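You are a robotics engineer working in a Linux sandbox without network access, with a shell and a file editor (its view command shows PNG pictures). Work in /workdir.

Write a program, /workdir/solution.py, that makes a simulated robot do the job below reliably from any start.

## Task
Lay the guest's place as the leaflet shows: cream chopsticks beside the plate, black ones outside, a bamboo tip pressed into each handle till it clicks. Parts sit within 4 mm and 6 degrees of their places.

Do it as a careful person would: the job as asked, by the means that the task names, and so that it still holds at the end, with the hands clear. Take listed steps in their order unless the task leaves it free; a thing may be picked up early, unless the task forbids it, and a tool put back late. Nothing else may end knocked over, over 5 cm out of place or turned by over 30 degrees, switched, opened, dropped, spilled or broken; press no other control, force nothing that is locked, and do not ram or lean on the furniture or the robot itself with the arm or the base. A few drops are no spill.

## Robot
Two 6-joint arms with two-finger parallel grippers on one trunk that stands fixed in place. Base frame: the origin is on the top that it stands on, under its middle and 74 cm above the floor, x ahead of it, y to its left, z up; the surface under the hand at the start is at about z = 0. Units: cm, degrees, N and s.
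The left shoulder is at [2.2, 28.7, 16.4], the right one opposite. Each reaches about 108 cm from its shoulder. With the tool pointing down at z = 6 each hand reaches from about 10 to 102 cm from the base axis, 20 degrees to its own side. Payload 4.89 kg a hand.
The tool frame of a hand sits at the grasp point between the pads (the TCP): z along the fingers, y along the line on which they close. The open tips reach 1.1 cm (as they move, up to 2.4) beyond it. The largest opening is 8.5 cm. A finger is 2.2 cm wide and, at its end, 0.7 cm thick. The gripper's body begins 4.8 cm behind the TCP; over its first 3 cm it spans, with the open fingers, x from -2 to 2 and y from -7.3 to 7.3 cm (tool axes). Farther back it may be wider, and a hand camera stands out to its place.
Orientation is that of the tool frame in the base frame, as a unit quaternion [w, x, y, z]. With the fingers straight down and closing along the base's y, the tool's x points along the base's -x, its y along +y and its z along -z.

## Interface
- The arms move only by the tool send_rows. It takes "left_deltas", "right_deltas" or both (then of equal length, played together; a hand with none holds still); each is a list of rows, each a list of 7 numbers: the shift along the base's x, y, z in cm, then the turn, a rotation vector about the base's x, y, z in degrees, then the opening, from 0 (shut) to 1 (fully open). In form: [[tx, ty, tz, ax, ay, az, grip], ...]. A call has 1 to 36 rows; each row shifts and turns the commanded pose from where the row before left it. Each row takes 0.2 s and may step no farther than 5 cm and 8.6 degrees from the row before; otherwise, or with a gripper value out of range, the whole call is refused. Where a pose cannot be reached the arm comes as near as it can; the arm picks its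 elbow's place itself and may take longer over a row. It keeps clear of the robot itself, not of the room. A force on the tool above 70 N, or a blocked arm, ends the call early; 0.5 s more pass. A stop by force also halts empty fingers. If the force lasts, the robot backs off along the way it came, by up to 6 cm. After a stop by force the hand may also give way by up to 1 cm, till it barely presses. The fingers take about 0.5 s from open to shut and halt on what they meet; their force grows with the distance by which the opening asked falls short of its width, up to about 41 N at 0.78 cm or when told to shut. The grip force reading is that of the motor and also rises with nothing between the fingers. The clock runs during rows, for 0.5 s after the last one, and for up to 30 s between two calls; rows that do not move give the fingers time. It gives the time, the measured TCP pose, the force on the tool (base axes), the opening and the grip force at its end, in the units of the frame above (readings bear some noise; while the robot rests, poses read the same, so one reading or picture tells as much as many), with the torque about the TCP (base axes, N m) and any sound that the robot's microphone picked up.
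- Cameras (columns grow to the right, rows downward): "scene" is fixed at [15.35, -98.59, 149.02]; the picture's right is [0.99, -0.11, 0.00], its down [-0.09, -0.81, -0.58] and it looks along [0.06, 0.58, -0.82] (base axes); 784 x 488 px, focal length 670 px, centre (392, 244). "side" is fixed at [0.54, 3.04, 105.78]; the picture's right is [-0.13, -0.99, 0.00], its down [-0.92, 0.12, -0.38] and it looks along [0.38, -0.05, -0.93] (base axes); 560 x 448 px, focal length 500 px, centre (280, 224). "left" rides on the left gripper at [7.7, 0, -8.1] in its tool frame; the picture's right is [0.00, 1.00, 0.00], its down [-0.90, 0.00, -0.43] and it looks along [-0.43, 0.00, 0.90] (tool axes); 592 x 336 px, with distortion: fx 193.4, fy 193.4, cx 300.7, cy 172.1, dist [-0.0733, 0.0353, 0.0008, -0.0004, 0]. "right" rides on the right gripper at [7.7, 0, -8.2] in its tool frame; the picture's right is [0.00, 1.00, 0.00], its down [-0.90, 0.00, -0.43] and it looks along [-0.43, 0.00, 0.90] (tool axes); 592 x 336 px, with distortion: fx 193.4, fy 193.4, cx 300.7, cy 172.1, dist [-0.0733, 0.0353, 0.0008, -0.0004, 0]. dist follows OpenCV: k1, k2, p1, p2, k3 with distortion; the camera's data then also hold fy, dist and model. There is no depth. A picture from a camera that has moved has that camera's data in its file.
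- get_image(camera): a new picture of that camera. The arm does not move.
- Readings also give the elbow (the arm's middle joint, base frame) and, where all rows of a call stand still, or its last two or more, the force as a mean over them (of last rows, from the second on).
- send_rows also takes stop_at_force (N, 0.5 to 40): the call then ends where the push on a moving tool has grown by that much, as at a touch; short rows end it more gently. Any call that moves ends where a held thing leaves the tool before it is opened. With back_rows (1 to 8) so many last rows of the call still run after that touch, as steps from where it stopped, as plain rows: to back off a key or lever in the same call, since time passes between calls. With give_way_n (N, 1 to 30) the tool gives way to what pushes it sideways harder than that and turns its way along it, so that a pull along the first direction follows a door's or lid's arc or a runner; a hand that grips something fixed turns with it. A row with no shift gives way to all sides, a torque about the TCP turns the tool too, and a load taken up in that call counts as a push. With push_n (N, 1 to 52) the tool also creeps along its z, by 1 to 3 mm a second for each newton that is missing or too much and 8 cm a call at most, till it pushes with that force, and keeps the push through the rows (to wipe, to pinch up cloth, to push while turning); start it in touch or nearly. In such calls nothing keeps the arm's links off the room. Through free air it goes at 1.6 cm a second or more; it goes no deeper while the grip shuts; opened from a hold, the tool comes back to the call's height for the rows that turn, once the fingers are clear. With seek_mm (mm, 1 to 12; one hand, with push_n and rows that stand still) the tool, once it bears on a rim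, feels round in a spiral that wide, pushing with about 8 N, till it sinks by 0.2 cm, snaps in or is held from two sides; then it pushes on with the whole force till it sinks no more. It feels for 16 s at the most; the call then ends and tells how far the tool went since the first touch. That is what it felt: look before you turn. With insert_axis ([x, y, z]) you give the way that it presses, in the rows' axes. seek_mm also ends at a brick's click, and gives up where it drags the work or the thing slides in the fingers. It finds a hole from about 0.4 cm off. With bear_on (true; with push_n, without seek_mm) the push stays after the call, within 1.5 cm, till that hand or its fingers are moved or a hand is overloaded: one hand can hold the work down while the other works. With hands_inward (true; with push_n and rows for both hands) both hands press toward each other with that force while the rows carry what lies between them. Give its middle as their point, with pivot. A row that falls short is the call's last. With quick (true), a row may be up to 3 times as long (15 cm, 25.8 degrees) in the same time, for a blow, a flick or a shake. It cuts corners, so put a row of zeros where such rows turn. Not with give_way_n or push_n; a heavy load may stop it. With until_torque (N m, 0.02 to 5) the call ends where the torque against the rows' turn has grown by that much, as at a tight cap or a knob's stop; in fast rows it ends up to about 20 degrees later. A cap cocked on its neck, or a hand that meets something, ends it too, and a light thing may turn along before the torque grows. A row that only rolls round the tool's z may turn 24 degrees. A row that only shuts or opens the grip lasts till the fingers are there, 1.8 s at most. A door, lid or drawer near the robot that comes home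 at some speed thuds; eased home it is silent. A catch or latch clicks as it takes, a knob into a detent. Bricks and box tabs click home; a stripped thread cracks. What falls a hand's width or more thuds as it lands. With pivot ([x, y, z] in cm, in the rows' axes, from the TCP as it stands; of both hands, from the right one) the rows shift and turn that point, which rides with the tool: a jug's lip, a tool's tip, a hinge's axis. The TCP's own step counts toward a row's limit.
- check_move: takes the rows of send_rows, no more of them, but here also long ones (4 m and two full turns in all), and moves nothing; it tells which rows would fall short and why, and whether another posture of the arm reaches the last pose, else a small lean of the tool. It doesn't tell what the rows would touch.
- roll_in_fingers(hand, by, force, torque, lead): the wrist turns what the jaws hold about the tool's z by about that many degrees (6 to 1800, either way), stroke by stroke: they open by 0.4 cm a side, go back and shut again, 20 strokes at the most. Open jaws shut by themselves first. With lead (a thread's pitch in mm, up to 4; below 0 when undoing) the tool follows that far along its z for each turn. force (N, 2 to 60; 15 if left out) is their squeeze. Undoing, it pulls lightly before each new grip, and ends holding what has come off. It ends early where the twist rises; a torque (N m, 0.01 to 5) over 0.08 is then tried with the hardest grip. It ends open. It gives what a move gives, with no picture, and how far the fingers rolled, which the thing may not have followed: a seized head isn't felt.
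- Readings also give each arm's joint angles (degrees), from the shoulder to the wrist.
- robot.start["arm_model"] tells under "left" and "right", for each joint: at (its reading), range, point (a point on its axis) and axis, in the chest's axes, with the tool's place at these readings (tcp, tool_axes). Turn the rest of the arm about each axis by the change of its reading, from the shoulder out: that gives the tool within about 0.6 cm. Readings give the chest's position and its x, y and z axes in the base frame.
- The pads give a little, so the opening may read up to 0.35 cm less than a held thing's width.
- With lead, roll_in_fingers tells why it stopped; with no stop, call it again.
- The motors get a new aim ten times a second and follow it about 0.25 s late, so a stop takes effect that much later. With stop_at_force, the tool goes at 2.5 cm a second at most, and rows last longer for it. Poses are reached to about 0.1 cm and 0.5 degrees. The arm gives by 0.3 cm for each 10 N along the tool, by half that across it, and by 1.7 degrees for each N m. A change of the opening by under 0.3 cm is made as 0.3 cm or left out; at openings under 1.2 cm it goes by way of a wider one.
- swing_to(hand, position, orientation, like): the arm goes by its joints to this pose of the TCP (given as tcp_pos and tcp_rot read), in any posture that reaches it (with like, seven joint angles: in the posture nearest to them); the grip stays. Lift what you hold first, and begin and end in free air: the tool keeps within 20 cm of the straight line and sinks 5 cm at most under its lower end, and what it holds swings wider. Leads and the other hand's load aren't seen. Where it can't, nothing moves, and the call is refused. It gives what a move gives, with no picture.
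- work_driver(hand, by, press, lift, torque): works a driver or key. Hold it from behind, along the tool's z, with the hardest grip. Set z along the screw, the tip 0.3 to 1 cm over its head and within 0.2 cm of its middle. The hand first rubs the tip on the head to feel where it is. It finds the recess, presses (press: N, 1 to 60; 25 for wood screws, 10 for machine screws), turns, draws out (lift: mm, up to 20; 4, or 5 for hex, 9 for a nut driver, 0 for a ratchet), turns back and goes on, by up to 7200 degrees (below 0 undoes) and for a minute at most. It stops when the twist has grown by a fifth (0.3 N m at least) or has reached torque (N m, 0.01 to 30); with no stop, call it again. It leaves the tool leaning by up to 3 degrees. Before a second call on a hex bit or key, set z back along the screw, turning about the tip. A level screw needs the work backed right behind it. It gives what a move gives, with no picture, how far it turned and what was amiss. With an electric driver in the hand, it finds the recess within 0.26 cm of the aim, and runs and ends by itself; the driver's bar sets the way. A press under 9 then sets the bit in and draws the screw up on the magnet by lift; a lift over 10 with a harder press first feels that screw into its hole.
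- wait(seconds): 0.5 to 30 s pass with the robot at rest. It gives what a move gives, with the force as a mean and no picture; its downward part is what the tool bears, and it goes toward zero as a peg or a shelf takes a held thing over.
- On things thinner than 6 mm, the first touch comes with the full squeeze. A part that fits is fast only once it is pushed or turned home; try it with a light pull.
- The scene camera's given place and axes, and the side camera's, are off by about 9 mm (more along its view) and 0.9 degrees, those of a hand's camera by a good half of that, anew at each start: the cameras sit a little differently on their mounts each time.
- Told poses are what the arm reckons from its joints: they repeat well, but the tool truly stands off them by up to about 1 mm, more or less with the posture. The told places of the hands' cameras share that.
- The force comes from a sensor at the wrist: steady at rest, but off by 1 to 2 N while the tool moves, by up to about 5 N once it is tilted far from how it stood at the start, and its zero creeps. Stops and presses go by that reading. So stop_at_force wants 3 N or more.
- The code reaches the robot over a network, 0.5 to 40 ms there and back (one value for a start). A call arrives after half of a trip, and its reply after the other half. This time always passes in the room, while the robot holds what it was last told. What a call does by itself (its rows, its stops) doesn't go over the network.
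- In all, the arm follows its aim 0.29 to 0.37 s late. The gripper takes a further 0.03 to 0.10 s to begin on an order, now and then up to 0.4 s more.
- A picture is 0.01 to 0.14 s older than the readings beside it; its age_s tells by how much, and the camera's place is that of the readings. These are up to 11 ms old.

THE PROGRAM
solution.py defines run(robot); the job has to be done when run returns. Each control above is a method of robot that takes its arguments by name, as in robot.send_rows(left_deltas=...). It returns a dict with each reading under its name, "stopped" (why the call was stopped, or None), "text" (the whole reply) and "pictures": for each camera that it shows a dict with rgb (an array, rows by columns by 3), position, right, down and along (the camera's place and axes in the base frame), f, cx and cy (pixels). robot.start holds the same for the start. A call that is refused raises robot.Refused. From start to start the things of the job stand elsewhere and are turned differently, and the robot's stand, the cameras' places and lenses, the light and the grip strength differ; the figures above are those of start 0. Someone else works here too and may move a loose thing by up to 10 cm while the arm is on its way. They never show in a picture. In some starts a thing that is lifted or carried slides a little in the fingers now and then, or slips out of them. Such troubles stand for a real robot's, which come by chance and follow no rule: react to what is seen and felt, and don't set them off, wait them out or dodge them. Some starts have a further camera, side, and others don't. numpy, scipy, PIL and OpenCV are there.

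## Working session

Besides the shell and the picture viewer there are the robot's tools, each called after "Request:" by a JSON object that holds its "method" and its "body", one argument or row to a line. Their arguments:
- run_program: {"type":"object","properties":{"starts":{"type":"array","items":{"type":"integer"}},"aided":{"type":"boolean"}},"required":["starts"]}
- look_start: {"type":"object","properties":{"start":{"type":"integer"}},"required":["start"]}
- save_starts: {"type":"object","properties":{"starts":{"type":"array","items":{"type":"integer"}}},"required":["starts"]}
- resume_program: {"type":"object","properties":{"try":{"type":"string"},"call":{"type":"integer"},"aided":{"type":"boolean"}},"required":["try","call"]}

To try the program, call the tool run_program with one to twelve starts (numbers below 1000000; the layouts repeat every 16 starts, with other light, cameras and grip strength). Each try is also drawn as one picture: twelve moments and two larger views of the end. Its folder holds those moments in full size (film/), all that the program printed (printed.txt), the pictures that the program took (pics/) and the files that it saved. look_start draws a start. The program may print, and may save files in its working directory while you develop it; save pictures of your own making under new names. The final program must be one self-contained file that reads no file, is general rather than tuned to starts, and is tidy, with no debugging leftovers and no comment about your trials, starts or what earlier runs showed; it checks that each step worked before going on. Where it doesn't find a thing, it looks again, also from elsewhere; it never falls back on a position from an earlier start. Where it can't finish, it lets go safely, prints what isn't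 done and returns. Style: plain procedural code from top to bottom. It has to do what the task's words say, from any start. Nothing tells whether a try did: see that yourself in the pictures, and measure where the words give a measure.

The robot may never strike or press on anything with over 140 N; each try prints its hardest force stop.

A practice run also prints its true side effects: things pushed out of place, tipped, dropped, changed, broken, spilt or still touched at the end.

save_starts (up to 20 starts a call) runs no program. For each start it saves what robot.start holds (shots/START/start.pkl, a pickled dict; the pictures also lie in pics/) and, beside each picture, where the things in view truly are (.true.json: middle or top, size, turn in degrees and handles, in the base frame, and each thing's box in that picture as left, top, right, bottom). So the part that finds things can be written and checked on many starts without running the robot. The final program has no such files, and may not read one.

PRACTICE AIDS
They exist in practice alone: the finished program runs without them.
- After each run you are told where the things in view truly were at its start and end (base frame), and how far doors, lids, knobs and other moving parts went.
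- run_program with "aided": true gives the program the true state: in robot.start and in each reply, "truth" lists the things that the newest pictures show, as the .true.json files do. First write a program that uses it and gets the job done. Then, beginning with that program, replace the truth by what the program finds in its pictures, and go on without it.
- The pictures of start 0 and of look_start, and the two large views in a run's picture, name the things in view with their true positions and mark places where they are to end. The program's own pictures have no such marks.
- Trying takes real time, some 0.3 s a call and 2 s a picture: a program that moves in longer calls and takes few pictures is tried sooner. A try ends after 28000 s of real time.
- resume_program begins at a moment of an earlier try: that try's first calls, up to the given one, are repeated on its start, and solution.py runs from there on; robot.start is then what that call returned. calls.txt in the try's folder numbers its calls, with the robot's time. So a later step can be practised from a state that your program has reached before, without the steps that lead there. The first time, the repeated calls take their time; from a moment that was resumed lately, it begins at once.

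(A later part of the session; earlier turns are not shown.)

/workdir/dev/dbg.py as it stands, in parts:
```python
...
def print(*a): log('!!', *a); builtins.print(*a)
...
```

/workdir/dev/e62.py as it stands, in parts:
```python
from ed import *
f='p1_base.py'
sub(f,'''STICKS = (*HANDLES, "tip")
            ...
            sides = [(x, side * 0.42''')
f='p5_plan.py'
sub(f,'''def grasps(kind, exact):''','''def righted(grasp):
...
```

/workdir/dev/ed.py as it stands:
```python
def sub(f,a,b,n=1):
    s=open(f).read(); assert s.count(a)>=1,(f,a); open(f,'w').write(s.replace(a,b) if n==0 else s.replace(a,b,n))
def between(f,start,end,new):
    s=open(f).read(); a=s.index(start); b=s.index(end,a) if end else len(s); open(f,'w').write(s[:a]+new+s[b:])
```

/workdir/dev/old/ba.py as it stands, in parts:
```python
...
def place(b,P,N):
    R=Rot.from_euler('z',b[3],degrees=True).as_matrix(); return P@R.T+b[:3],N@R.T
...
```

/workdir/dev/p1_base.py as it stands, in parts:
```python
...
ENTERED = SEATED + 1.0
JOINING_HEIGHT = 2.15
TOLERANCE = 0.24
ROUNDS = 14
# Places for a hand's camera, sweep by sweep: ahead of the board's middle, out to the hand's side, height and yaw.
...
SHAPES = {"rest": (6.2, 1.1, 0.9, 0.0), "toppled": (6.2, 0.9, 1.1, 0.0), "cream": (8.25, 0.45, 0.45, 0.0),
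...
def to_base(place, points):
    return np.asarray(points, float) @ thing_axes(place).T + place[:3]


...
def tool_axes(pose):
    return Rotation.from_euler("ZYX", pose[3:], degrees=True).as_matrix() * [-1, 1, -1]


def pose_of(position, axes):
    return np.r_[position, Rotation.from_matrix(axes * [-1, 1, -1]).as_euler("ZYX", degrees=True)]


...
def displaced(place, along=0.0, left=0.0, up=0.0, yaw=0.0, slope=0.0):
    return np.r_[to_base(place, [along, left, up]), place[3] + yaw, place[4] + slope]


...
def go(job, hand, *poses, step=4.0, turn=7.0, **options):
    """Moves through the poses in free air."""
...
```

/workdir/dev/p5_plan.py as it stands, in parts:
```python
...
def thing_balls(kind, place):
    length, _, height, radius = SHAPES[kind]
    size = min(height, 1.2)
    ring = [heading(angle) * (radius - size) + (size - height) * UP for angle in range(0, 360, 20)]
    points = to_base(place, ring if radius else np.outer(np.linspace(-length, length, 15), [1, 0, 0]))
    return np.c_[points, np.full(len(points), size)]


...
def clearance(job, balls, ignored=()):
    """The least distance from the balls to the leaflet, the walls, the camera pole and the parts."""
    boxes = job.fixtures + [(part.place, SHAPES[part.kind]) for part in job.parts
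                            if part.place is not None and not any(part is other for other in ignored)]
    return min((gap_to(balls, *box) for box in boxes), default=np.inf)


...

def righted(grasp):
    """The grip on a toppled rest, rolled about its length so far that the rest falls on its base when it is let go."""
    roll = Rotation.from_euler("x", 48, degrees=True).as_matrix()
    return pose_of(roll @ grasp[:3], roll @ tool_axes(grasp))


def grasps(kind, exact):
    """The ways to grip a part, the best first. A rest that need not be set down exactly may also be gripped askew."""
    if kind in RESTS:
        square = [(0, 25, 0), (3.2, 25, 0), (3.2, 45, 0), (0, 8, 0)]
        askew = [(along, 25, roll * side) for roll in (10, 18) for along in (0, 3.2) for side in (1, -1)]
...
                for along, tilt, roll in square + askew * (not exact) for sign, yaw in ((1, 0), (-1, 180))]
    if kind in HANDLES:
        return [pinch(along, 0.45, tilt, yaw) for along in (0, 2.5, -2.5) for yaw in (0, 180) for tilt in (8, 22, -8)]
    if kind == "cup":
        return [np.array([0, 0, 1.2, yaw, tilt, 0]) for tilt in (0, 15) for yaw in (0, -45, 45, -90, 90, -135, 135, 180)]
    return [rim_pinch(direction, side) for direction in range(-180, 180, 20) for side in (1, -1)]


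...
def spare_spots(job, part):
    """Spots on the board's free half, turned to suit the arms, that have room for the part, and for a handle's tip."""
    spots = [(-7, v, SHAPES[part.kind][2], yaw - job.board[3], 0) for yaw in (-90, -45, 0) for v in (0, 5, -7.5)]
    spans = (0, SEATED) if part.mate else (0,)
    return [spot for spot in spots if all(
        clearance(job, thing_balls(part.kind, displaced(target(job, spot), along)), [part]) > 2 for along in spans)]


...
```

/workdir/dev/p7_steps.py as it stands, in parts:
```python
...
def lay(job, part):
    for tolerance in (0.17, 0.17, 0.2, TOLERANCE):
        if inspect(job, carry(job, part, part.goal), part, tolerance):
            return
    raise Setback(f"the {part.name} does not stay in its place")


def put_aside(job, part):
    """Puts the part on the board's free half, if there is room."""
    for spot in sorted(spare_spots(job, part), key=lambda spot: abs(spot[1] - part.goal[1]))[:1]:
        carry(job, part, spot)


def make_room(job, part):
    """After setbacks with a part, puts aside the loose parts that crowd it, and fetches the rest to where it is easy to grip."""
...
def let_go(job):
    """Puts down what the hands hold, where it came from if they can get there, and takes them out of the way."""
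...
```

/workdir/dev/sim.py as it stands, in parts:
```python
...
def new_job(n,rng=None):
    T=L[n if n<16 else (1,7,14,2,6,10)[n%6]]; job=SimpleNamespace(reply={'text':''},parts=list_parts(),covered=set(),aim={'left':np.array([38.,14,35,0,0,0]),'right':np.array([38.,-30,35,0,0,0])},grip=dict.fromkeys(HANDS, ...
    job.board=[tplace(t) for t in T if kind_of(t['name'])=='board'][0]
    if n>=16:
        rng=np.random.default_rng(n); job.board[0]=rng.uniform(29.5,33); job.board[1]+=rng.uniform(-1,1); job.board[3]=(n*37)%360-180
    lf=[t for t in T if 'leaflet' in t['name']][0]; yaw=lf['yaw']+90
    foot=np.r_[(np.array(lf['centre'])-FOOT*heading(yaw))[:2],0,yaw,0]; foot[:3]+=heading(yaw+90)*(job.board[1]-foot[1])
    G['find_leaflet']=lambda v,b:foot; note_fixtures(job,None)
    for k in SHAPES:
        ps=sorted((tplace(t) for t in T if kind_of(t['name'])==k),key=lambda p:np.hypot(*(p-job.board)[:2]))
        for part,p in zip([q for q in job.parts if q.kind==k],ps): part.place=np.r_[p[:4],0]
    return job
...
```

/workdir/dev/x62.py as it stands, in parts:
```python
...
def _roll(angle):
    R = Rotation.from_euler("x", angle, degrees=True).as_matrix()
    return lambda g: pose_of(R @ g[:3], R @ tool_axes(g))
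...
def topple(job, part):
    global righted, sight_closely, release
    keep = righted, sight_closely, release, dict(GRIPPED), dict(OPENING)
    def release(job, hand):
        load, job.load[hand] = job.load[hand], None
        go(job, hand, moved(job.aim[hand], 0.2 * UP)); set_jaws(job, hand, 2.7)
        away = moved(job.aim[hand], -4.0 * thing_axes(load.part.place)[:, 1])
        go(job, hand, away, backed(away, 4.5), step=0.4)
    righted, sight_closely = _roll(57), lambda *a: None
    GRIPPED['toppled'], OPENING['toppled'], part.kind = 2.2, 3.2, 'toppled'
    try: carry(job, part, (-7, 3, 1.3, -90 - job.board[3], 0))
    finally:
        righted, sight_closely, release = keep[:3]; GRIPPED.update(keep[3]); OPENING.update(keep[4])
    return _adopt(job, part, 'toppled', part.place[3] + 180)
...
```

View /workdir/view/v49.png

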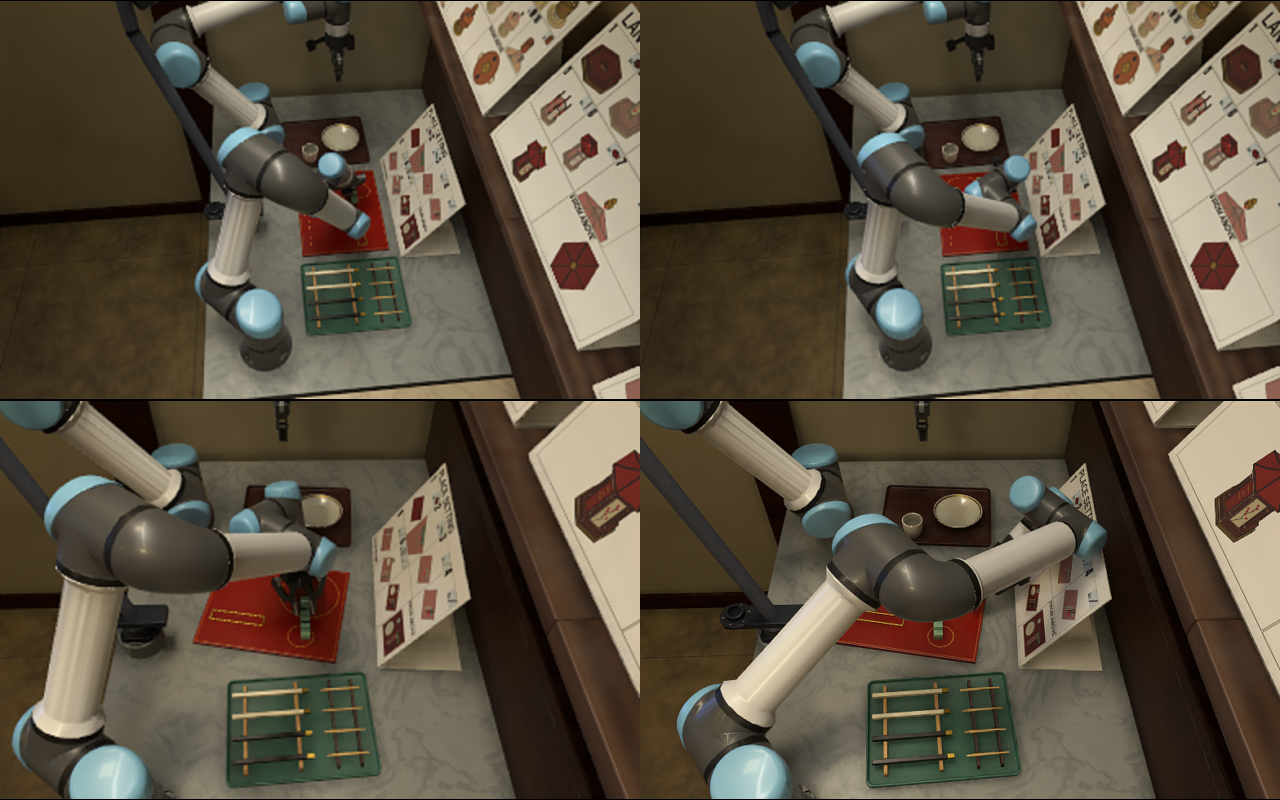

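```bash
cd /workdir/dev; python - <<'E'
from ed import *
between('p5_plan.py','def righted(','def grasps(','''def righted(grasp):
    """The grip on a toppled rest, rolled about its length so far that the rest falls on its base when it is let go."""
    _, across, up = tool_axes(grasp)[:, 1]
    roll = Rotation.from_euler("x", np.radians(RIGHTING) - np.arctan(up / across)).as_matrix()
    return pose_of(roll @ grasp[:3], roll @ tool_axes(grasp))


''')
sub('p1_base.py','JOINING_HEIGHT = 2.15\n','JOINING_HEIGHT = 2.15\nRIGHTING = 48\n')
sub('p5_plan.py','''    spots = [(-7, v, SHAPES[part.kind][2], yaw - job.board[3], 0) for yaw in (-90, -45, 0) for v in (0, 5, -7.5)]''',
'''    yaws = (0, -45, -90) if part.kind == "toppled" else (-90, -45, 0)
    spots = [(-7, v, SHAPES[part.kind][2], yaw - job.board[3], 0) for yaw in yaws for v in (0, 5, -7.5)]''')
sub('x62.py','''    righted, sight_closely = _roll(57), lambda *a: None''','''    RIGHTING, sight_closely = 57, lambda *a: None''')
sub('x62.py','''    global righted, sight_closely, release
    keep = righted,''','''    global RIGHTING, sight_closely, release
    keep = RIGHTING,''')
sub('x62.py','''        righted, sight_closely, release = keep[:3]''','''        RIGHTING, sight_closely, release = keep[:3]''')
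sub('x62.py','(-7, 3, 1.3, -90 - job.board[3], 0)','(-5, 0, 1.3, -job.board[3], 0)')
E
sed -i 's/    for k in SHAPES:/    for k in [k for k in SHAPES if k!="toppled"]:/' sim.py
cat > t64.py <<'E'
from sim import *
def one(n):
    job=new_job(n%16); rng=np.random.default_rng(n); rest=job.parts[0]; home=rest.place.copy(); where=(n//16)%3
    while True:
        p=[np.r_[home[0]+rng.uniform(-2,3),home[1]+rng.uniform(-10,2),1.6],np.r_[rng.uniform(12,30),job.board[1]+rng.uniform(18,24),1.1],to_base(job.board,[rng.uniform(-11,10),rng.uniform(-8,8),1.1])][where]
        yaw=90+rng.uniform(-25,25)+180*rng.integers(2) if where==0 else rng.uniform(0,360)
        if clearance(job,thing_balls('toppled',np.r_[p,yaw,0]),[rest])>0.0: break
    rest.kind,rest.place,rest.setbacks='toppled',np.r_[p,yaw,0],1; out=[]; p0=rest.place.copy()
    for k in range(5):
        try:
            let_go(job); make_room(job,rest)
            if rest.kind=='toppled':
                put_aside(job,rest); rest.kind='rest'; rest.place=displaced(rest.place,left=-1.5,up=-0.2); out.append('up'); continue
            lay(job,rest); break
        except Setback as e: rest.setbacks+=1; out.append(str(e)[:24])
    else: out.append('FAIL')
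    return out==['up'] and not job.notes,f'{n} {p0[[0,1,3]].round()} {out} {job.notes[:1]}'
with mp.Pool(2) as p:
    R=[]
    for ok,r in p.imap(one,range(int(sys.argv[1]))):
        R.append(ok)
        if not ok: print(r[:200])
    print(sum(R),len(R))
E
time python t64.py 96
```

```text
2 [ 25.  38. 254.] ['up', 'the right hand has no cl', 'the right hand has no cl', 'the right hand has no cl', 'the right hand has no cl', 'FAIL'] ['go? right let_go [ 33.  26.  11. 199.  16.  51.]']
18 [ 17.  28. 232.] ['the right hand has no cl', 'up', 'the right hand has no cl', 'the right hand has no cl', 'the right hand has no cl', 'FAIL'] ['go? right let_go [ 28.  27.  12. 186.   5.  48.]']
41 [ 30.   2. 184.] ['up', 'the right hand has no cl', 'the right hand has no cl', 'the right hand has no cl', 'the right hand has no cl', 'FAIL'] ['go? right let_go [ 31.  25.  11. 199.  16.  51.]']
60 [ 19.  34. 293.] ['no hand can take the cho', 'up'] []
66 [13. 31. 37.] ['up', 'the right hand has no cl', 'the right hand has no cl', 'the right hand has no cl', 'the right hand has no cl', 'FAIL'] ['go? right let_go [ 33.  26.  11. 199.  16.  51.]']
94 [ 34.  -6. 203.] ['up'] ['go? right let_go [ 19.   2.  11. 199.  16.  51.]']
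90 96
real	1m20.242s
user	2m38.184s
sys	0m0.549s
```

```bash
cd /workdir; ls; ls dev dev/bak; wc -l dev/p[0-9]_*.py dev/bak/final_046.py; cat dev/mk.sh
```

```text
dev
pics
runs
shots
solution.py
start0
view
dev:
E_h.pkl
aid.py
bak
cal.py
cases_h.pkl
dbg.py
dn.py
ds.py
dv.py
e1.py
e2.py
e40.py
e45.py
e49.py
e62.py
ed.py
inj.py
kin.py
layouts.pkl
meas.py
mk.sh
old
p1_base.py
p2_board.py
p3_old.txt
p3_things.py
p4_search.py
p5_plan.py
p6_survey.py
p7_steps.py
probe1.py
sim.py
sim2.py
st42.py
st46.py
sumlog.sh
t10.py
t11.py
t12.py
t13.py
t14.py
t15.py
t16.py
t17.py
t18.py
t19.py
t20.py
t21.py
t22.py
t23.py
t24.py
t25.py
t26.py
t27.py
t28.py
t29.py
t30.py
t31.py
t32.py
t33.py
t34.py
t41.py
t43.py
t44.py
t48.py
t51.py
t52.py
t53.py
t54.py
t55.py
t56.py
t57.py
t63.py
t64.py
t7.py
t8.py
t9.py
t9b.py
tf.py
ts.py
x1.py
x2.py
x3.py
x4.py
x47.py
x50.py
x60.py
x61.py
x62.py
xbase.py
xk.sh

dev/bak:
046
dbg.py
final_039.py
final_042.py
final_046.py
inj.py
p1_base.py
p2_board.py
p3_things.py
p4_search.py
p4_search_v5.py
p5_plan.py
p5_plan_v6.py
p6_survey.py
p6_survey_v5.py
p7_steps.py
sim.py
   296 dev/p1_base.py
    94 dev/p2_board.py
   132 dev/p3_things.py
   135 dev/p4_search.py
   237 dev/p5_plan.py
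   146 dev/p6_survey.py
   283 dev/p7_steps.py
  1303 dev/bak/final_046.py
  2626 total
#!/bin/bash
cd /workdir/dev
case $1 in
 dbg) cat p[0-9]_*.py dbg.py > ../solution.py;;
 survey) cat p[0-9]_*.py dbg.py > ../solution.py; echo "STOP_AFTER_SURVEY = True" >> ../solution.py;;
 inj) cat p[0-9]_*.py dbg.py inj.py > ../solution.py;;
 final) cat p[0-9]_*.py > ../solution.py;;
esac
python3 -m pyflakes ../solution.py 2>/dev/null; python3 -c "import ast;ast.parse(open('/workdir/solution.py').read())"; wc -l ../solution.py
```

```bash
cd /workdir/dev; for f in p[0-9]_*.py; do diff bak/046/$f $f > /tmp/d_$f.txt; echo "== $f $(wc -l < /tmp/d_$f.txt)"; done; cat /tmp/d_p*.txt
```

```text
== p1_base.py 30
== p2_board.py 0
== p3_things.py 9
== p4_search.py 0
== p5_plan.py 34
== p6_survey.py 0
== p7_steps.py 19
39a40
> RIGHTING = 48
47a49
> RESTS = ("rest", "toppled")  # on its base, and on its side with the notches to the left
50,51c52,53
< SHAPES = {"rest": (6.2, 1.1, 0.9, 0.0), "cream": (8.25, 0.45, 0.45, 0.0), "black": (8.25, 0.45, 0.45, 0.0),
<           "tip": (4.33, 0.3, 0.3, 0.0), "cup": (0.0, 0.0, 2.6, 2.8), "plate": (0.0, 0.0, 1.2, 7.0)}
---
> SHAPES = {"rest": (6.2, 1.1, 0.9, 0.0), "toppled": (6.2, 0.9, 1.1, 0.0), "cream": (8.25, 0.45, 0.45, 0.0),
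>           "black": (8.25, 0.45, 0.45, 0.0), "tip": (4.33, 0.3, 0.3, 0.0), "cup": (0.0, 0.0, 2.6, 2.8), "plate": (0.0, 0.0, 1.2, 7.0)}
53,55c55,57
< STORED = {"rest": 1.4, "cream": 2.2, "black": 2.2, "tip": 2.0, "cup": 3.1, "plate": 1.7}
< OPENING = {"rest": 3.2, "cream": 1.45, "black": 1.45, "tip": 1.35, "cup": 8.5, "plate": 1.6}
< GRIPPED = {"rest": 2.2, "cream": 0.9, "black": 0.9, "tip": 0.55, "cup": 5.5, "plate": 0.5}
---
> STORED = {"rest": 1.4, "toppled": 1.6, "cream": 2.2, "black": 2.2, "tip": 2.0, "cup": 3.1, "plate": 1.7}
> OPENING = {"rest": 3.2, "toppled": 2.8, "cream": 1.45, "black": 1.45, "tip": 1.35, "cup": 8.5, "plate": 1.6}
> GRIPPED = {"rest": 2.2, "toppled": 1.8, "cream": 0.9, "black": 0.9, "tip": 0.55, "cup": 5.5, "plate": 0.5}
57c59
< SURE = {"rest": 0.7, "cream": 0.7, "black": 0.5, "tip": 0.85, "cup": 0.8, "plate": 0.7}
---
> SURE = {"rest": 0.7, "toppled": 0.6, "cream": 0.7, "black": 0.5, "tip": 0.85, "cup": 0.8, "plate": 0.7}
60c62
< ROUNDING = {"rest": 0.12, "cream": 0.13, "black": 0.13, "tip": 0.0, "cup": 0.07, "plate": 0.33}
---
> ROUNDING = {"rest": 0.12, "toppled": 0.12, "cream": 0.13, "black": 0.13, "tip": 0.0, "cup": 0.07, "plate": 0.33}
70c72
< COLOURS = {"rest": (-0.19, -0.09, 0.15, -1.4, -0.6), "cream": (0.05, -0.08, 0.17, -0.5, 0.5),
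---
> COLOURS = {**dict.fromkeys(RESTS, (-0.19, -0.09, 0.15, -1.4, -0.6)), "cream": (0.05, -0.08, 0.17, -0.5, 0.5),
12c12
<         if kind == "rest":  # its glaze flares white, where the board's flares pink
---
>         if kind in RESTS:  # its glaze flares white, where the board's flares pink
43a44,47
>         elif kind == "toppled":
>             sides = [(end * x, y - 0.03 if side > 0 else -0.87, height, *forth, 1) for end in (-1, 1) for x, y in REST_PROFILE]
>             ends = [(side * 5.92, y, height, *over, 3) for y in (-0.5, 0.0, 0.5)]
>             edges += [(side * x, 0.5, height, *over, 0) for x in NOTCH_EDGES]
126a127,133
> def righted(grasp):
>     """The grip on a toppled rest, rolled about its length so far that the rest falls on its base when it is let go."""
>     _, across, up = tool_axes(grasp)[:, 1]
>     roll = Rotation.from_euler("x", np.radians(RIGHTING) - np.arctan(up / across)).as_matrix()
>     return pose_of(roll @ grasp[:3], roll @ tool_axes(grasp))
> 
> 
129c136
<     if kind == "rest":
---
>     if kind in RESTS:
132c139
<         return [pinch(along * sign, 0.35 - abs(roll) / 80, tilt, yaw, roll)
---
>         return [pinch(along * sign, SHAPES[kind][1] - 0.75 - abs(roll) / 80, tilt, yaw, roll)
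166c173
<     turns = {"rest": (0, 180), "cup": range(0, 360, 45), "plate": range(0, 360, 20)}.get(part.kind, (0,))
---
>     turns = {"rest": (0, 180), "toppled": (0, 180), "cup": range(0, 360, 45), "plate": range(0, 360, 20)}.get(part.kind, (0,))
174c181
<                 leave = usable(job, hand, grasp, part, target(job, goal, turn))
---
>                 leave = usable(job, hand, righted(grasp) if part.kind == "toppled" else grasp, part, target(job, goal, turn))
178c185,186
<                     path = [backed(take[1], 10), take[1], moved(take[1], 2 * UP), moved(leave[1], 10 * UP), leave[1], backed(leave[1], 10)]
---
>                     tight = moved(take[1], 0.7 * heading(bearing(shoulder(other(hand)) - take[1][:3])))
>                     path = [backed(take[1], 10), tight, moved(tight, 2 * UP), moved(leave[1], 10 * UP), leave[1], backed(leave[1], 10)]
195c203,204
<     spots = [(-7, v, SHAPES[part.kind][2], yaw - job.board[3], 0) for yaw in (-90, -45, 0) for v in (0, 5, -7.5)]
---
>     yaws = (0, -45, -90) if part.kind == "toppled" else (-90, -45, 0)
>     spots = [(-7, v, SHAPES[part.kind][2], yaw - job.board[3], 0) for yaw in yaws for v in (0, 5, -7.5)]
65c65
<     The fingers hide too much of the cup and the plate to see how they sit.
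---
>     The fingers hide too much of the cup and the plate to see how they sit, and a toppled rest needs no exact place.
69c69
<         views = [] if part.kind in RIMS else [look(job, hand)]
---
>         views = [] if part.kind in (*RIMS, "toppled") else [look(job, hand)]
92a93,94
>     if part.kind == "toppled":  # the hand is to arrive as if it had gripped it so
>         job.load[hand].pose = carried(righted(grasp), ORIGIN, part.place)
94c96
<     distance, swing = np.hypot(*(above - job.aim[hand])[:2]), abs(above[3] - job.aim[hand][3])
---
>     distance, swing = np.hypot(*(above - job.aim[hand])[:2]), np.abs(above - job.aim[hand])[3:].max()
250a253,255
>             if part.kind == "toppled":
>                 put_aside(job, part)
>                 return False
```

```bash
cd /workdir/dev; cp bak/final_046.py ../solution.py; cat p1_base.py
```

```text
"""Lay a guest's place: chopstick rest, handles, bamboo tips, cup and plate, in the leaflet's order.

A hand pose is [x, y, z, yaw, tilt, lean] (cm, degrees). At zero angles the fingers point down, close
along y, and the camera sits behind them, looking towards +x. Tilt turns the hand about the line on
which it closes (its top goes forward), lean turns it sideways.
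The place of a thing is [x, y, z, yaw, slope]. Board points are (u, v, height), as the guest sees them.
"""
from contextlib import suppress
from itertools import islice
from types import SimpleNamespace

import cv2
import numpy as np
from scipy import ndimage
from scipy.optimize import least_squares
from scipy.spatial.transform import Rotation

HANDS = ("left", "right")
SIDE = {"left": 1, "right": -1}
HOME = {"left": np.array([34.0, 35, 35, 0, 0, 0]), "right": np.array([30.0, -62, 30, 0, 0, 0])}
UP = np.array([0.0, 0.0, 1.0])
CAMERA = np.array([7.7, 0.0, -8.15])
JAWS = 8.5
FINGER_REACH = 2.43
FINGER_HALF = 1.1

BOARD_TOP = 1.0
BORDER_HALF = (16.36, 13.385)
PLATE_SPOT, PLATE_RING = (-7.76, -4.79), 7.3
CUP_SPOT, CUP_RING = (-7.76, 8.18), 3.01
REST_SPOT, FRAME_HALF, FRAME_TOP = (8.2, 5.47), (6.415, 1.337), 0.285
LANES = (3.7, 6.3, 10.1, 12.7)
DASH_V, BUTT_V = -10.77, -10.5

ORIGIN = np.zeros(5)
STICK_SLOPE = 4.1
SEATED = 11.15
ENTERED = SEATED + 1.0
JOINING_HEIGHT = 2.15
RIGHTING = 48
TOLERANCE = 0.24
ROUNDS = 14
# Places for a hand's camera, sweep by sweep: ahead of the board's middle, out to the hand's side, height and yaw.
SWEEPS = ([(2, out, 30, 90) for out in (3, 13, 23, 33, 43)],
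          [(ahead, out, 30, 0) for out in (7, 21, 35) for ahead in (-3, 8)],
          [(7, out, 25, 90) for out in (8, 18, 28, 38, 48)])
HANDLES = ("cream", "black")
STICKS = (*HANDLES, "tip")
RESTS = ("rest", "toppled")  # on its base, and on its side with the notches to the left

# Half length, half width, half height and the radius of the rounding.
SHAPES = {"rest": (6.2, 1.1, 0.9, 0.0), "toppled": (6.2, 0.9, 1.1, 0.0), "cream": (8.25, 0.45, 0.45, 0.0),
          "black": (8.25, 0.45, 0.45, 0.0), "tip": (4.33, 0.3, 0.3, 0.0), "cup": (0.0, 0.0, 2.6, 2.8), "plate": (0.0, 0.0, 1.2, 7.0)}
# The height of a part's middle on its tray, the jaws' opening round it and their width when they hold it.
STORED = {"rest": 1.4, "toppled": 1.6, "cream": 2.2, "black": 2.2, "tip": 2.0, "cup": 3.1, "plate": 1.7}
OPENING = {"rest": 3.2, "toppled": 2.8, "cream": 1.45, "black": 1.45, "tip": 1.35, "cup": 8.5, "plate": 1.6}
GRIPPED = {"rest": 2.2, "toppled": 1.8, "cream": 0.9, "black": 0.9, "tip": 0.55, "cup": 5.5, "plate": 0.5}
# The evidence from which on a thing counts as found.
SURE = {"rest": 0.7, "toppled": 0.6, "cream": 0.7, "black": 0.5, "tip": 0.85, "cup": 0.8, "plate": 0.7}
RIMS = {"cup": (2.83, 2.49), "plate": (7.0,)}
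# How far below its top a thing's rounded edges show.
ROUNDING = {"rest": 0.12, "toppled": 0.12, "cream": 0.13, "black": 0.13, "tip": 0.0, "cup": 0.07, "plate": 0.33}
FERRULE = 6.85
# Where a handle's colour is seen to end at its ferrule (along, height), and how many points stand for that edge.
FERRULE_EDGES = {"cream": (6.79, 0.57, 14), "black": (6.87, 0.37, 4)}
TIP_RADII = ((-3.12, -3.08, 4.3), (0.215, 0.29, 0.16))
NOTCH_EDGES = (1.11, 2.69, 3.71, 5.29)
REST_PROFILE = ((0.3, 0.9), (0.8, 0.9), (1.9, 0.1), (3.0, 0.9), (3.4, 0.9), (4.5, 0.1), (5.6, 0.9))

# Colours, as logarithms against the table's grey: red and blue over green, their spread, and the
# brightness at which a likeness begins and at which it is full.
COLOURS = {**dict.fromkeys(RESTS, (-0.19, -0.09, 0.15, -1.4, -0.6)), "cream": (0.05, -0.08, 0.17, -0.5, 0.5),
           "black": (0.0, 0.0, 0.14, 0.5, -0.7), "tip": (0.14, -0.33, 0.2, -0.9, -0.1),
           "cup": (0.03, -0.09, 0.17, -0.9, 0.3), "plate": (0.03, -0.09, 0.17, -0.9, 0.3),
           "board": (1.4, -0.1, 0.8, -3.0, -2.5)}

# What a fit to the gold lines may change of the board's place (5 numbers) and the camera's mount (6).
FREE_BOARD = np.eye(11)[[0, 1, 3]]
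FREE_BOTH = np.vstack([FREE_BOARD, np.eye(11)[5:]])
FREE_CAMERA = 0.1 * np.eye(11)[5:]
PROFILE = np.arange(-18, 18.01, 0.25)
CELL = 0.25
GROUND = np.stack(np.meshgrid(np.arange(0, 72, CELL), np.arange(-66, 66, CELL), [0.0], indexing="ij"), -1)[:, :, 0]


class Setback(Exception):
    """Something is not as expected: the hands let go and the table is looked over again."""


# ---------------------------------------------------------------- geometry

def wrap(angle, period=360.0):
    return (angle + period / 2) % period - period / 2


def heading(yaw, slope=0.0):
    yaw, slope = np.radians([yaw, slope])
    return np.array([np.cos(yaw) * np.cos(slope), np.sin(yaw) * np.cos(slope), np.sin(slope)])


def bearing(vector):
    return np.degrees(np.arctan2(vector[1], vector[0]))


def thing_axes(place):
    """Columns: along the thing, to its left, up."""
    along, left = heading(place[3], place[4]), heading(place[3] + 90)
    return np.column_stack([along, left, np.cross(along, left)])


def to_base(place, points):
    return np.asarray(points, float) @ thing_axes(place).T + place[:3]


def to_thing(place, points):
    return (np.asarray(points, float) - place[:3]) @ thing_axes(place)


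def tool_axes(pose):
    return Rotation.from_euler("ZYX", pose[3:], degrees=True).as_matrix() * [-1, 1, -1]


def pose_of(position, axes):
    return np.r_[position, Rotation.from_matrix(axes * [-1, 1, -1]).as_euler("ZYX", degrees=True)]


def carried(pose, start, end):
    """The hand pose that brings a thing, held at that pose, from one place to another."""
    return pose_of(to_base(end, to_thing(start, pose[:3])), thing_axes(end) @ thing_axes(start).T @ tool_axes(pose))


def riding(place, start, end):
    """Where a held thing is once the hand has gone from one pose to another."""
    turn = tool_axes(end) @ tool_axes(start).T
    along = turn @ thing_axes(place)[:, 0]
    return np.r_[end[:3] + turn @ (place[:3] - start[:3]), bearing(along), np.degrees(np.arcsin(along[2]))]


def moved(pose, shift):
    return np.r_[pose[:3] + shift, pose[3:]]


def backed(pose, distance):
    return moved(pose, -distance * tool_axes(pose)[:, 2])


def displaced(place, along=0.0, left=0.0, up=0.0, yaw=0.0, slope=0.0):
    return np.r_[to_base(place, [along, left, up]), place[3] + yaw, place[4] + slope]


def turned_about(place):
    return np.r_[place[:3], place[3] + 180, -place[4]]


def camera_pose(point, yaw, tilt):
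    """The pose that has the hand's camera at the point."""
    pose = np.r_[point, yaw, tilt, 0.0]
    return moved(pose, -tool_axes(pose) @ CAMERA)


# ---------------------------------------------------------------- motion

def reading(job, hand, name):
    return np.array(job.reply[f"{hand}_{name}"], float)


def measured_pose(job, hand):
    w, x, y, z = reading(job, hand, "tcp_rot")
    return unwound(hand, pose_of(reading(job, hand, "tcp_pos"), Rotation.from_quat([x, y, z, w]).as_matrix()))


def shoulder(hand):
    return np.array([6.0, 42.0 * SIDE[hand], 16.4])


def arm_heading(hand, pose):
    """The direction in which the arm stretches from its base for this pose."""
    wrist = backed(pose, 24.2)[:3] - shoulder(hand)
    return bearing(wrist) + SIDE[hand] * np.degrees(np.arcsin(min(1.0, 13.4 / np.hypot(*wrist[:2]))))


def wrist_joints(hand, pose):
    """The arm's last three joints, from the hand inwards."""
    sideways = heading(arm_heading(hand, pose) + 90)
    link = np.cross(tool_axes(pose)[:, 2], sideways)
    return np.cumsum([backed(pose, 24.2)[:3], -10.0 * link / np.linalg.norm(link), 12.7 * SIDE[hand] * sideways], 0)


def unwound(hand, pose):
    """The same pose, with the yaw that the last joint reaches without passing its stop."""
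    middle = arm_heading(hand, pose)
    return np.r_[pose[:3], middle + wrap(pose[3] - middle), pose[4:]]


def rows_through(start, poses, grip, step, turn):
    rows = []
    for pose in poses:
        change = pose - start
        count = max(1, int(np.ceil(max(np.linalg.norm(change[:3]) / step, np.linalg.norm(change[3:]) / turn))))
        for k in range(count):
            before, after = (tool_axes(start + change * j / count) for j in (k, k + 1))
            rows.append([*change[:3] / count, *Rotation.from_matrix(after @ before.T).as_rotvec(degrees=True), grip])
        start = pose
    return [[float(value) for value in row] for row in rows]


def send(job, hand, rows, **options):
    """Plays the rows. True if they were cut short."""
    try:
        job.reply = job.robot.send_rows(**{f"{hand}_deltas": rows}, **options)
    except job.robot.Refused as refusal:
        raise Setback(f"a move of the {hand} hand was refused") from refusal
    job.heard_click |= "snap" in job.reply["text"] or "click" in job.reply["text"]
    if job.reply["stopped"]:
        job.aim = {each: measured_pose(job, each) for each in HANDS}
    return bool(job.reply["stopped"])


def go(job, hand, *poses, step=4.0, turn=7.0, **options):
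    """Moves through the poses in free air."""
    poses = [unwound(hand, pose) for pose in poses]
    rows = rows_through(job.aim[hand], poses, job.grip[hand], step, turn)
    stopped = any(send(job, hand, rows[k:k + 36], **options) for k in range(0, len(rows), 36))
    job.aim[hand] = measured_pose(job, hand)
    miss = job.aim[hand] - poses[-1]
    if stopped or np.linalg.norm(miss[:3]) > 0.7 or np.abs(miss[3:]).max() > 3:
        raise Setback(f"the {hand} hand did not arrive ({job.reply['stopped'] or 'it fell short'})")
    job.aim[hand] = poses[-1] + miss / 2


def feel(job, hand, shift, force, step=0.1):
    """Shifts the hand slowly, till the push on it has grown by the force. True at such a touch."""
    rows = rows_through(job.aim[hand], [moved(job.aim[hand], shift)], job.grip[hand], max(step, np.linalg.norm(shift) / 35), 1)
    touched = send(job, hand, rows, stop_at_force=force)
    job.aim[hand] = measured_pose(job, hand)
    return touched


def set_jaws(job, hand, width):
    if job.grip[hand] != width / JAWS:
        job.grip[hand] = width / JAWS
        send(job, hand, [[0.0] * 6 + [job.grip[hand]]])


def reachable(job, *legs):
    """Whether the arms can follow these legs (each a hand and its path) one after the other, and keep clear of each other."""
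    at, rows = dict(job.aim), {hand: [] for hand, _ in legs}
    for mover, path in legs:
        path = [unwound(mover, pose) for pose in path]
        steps = rows_through(at[mover], path, job.grip[mover], 100.0, 60.0)
        at[mover] = path[-1]
        for hand in rows:
            rows[hand] += steps if hand == mover else [[0.0] * 6 + [job.grip[hand]]] * len(steps)
    try:
        return "every row is in reach" in job.robot.check_move(**{f"{hand}_deltas": rows[hand] for hand in rows})["text"]
    except job.robot.Refused:
        return False


# ---------------------------------------------------------------- cameras

def look(job, hand):
    """A picture from the hand's camera, placed by the hand's own pose so that the two agree."""
    job.reply = {**job.reply, **job.robot.get_image(camera=hand)}
    picture, pose = job.reply["pictures"][hand], measured_pose(job, hand)
    view = SimpleNamespace(hand=hand, rgb=picture["rgb"].astype(np.float32), grey=job.grey[hand], layers={}, tcp=pose[:3],
                           told_at=pose[:3] + tool_axes(pose) @ CAMERA, jaws=float(reading(job, hand, "width")),
                           told_axes=Rotation.from_matrix([picture["right"], picture["down"], picture["along"]]).as_matrix(),
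                           focal=np.array([picture["f"], picture.get("fy", picture["f"])]),
                           centre=np.array([picture["cx"], picture["cy"]]), dist=picture.get("dist", np.zeros(5)),
                           screen=hand_balls(other(hand), job.aim[other(hand)], reading(job, other(hand), "width")))
    return mounted(view, job.mount[hand])


def mounted(view, mount):
    """The view, corrected for how the camera sits on its mount (shift and turn in its own axes)."""
    view.at = view.told_at + mount[:3] @ view.told_axes
    view.axes = Rotation.from_rotvec(mount[3:], degrees=True).as_matrix() @ view.told_axes
    return view


def project(view, points):
    local = (points - view.at) @ view.axes.T
    depth = np.maximum(local[..., 2], 0.1)
    x, y = np.clip(local[..., 0] / depth, -2.2, 2.2), np.clip(local[..., 1] / depth, -2.2, 2.2)
    k1, k2, p1, p2, k3 = view.dist
    r2 = x * x + y * y
    radial = 1 + r2 * (k1 + r2 * (k2 + r2 * k3))
    bent = [x * radial + 2 * p1 * x * y + p2 * (r2 + 2 * x * x), y * radial + p1 * (r2 + 2 * y * y) + 2 * p2 * x * y]
    return np.stack(bent, -1) * view.focal + view.centre


def sample(image, pixels):
    flat = pixels.reshape(len(pixels), -1, 2).astype(np.float32)
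    values = cv2.remap(image, flat, None, cv2.INTER_LINEAR, borderMode=cv2.BORDER_REPLICATE)
    return values.reshape(pixels.shape[:-1] + image.shape[2:]).astype(np.float32)
```

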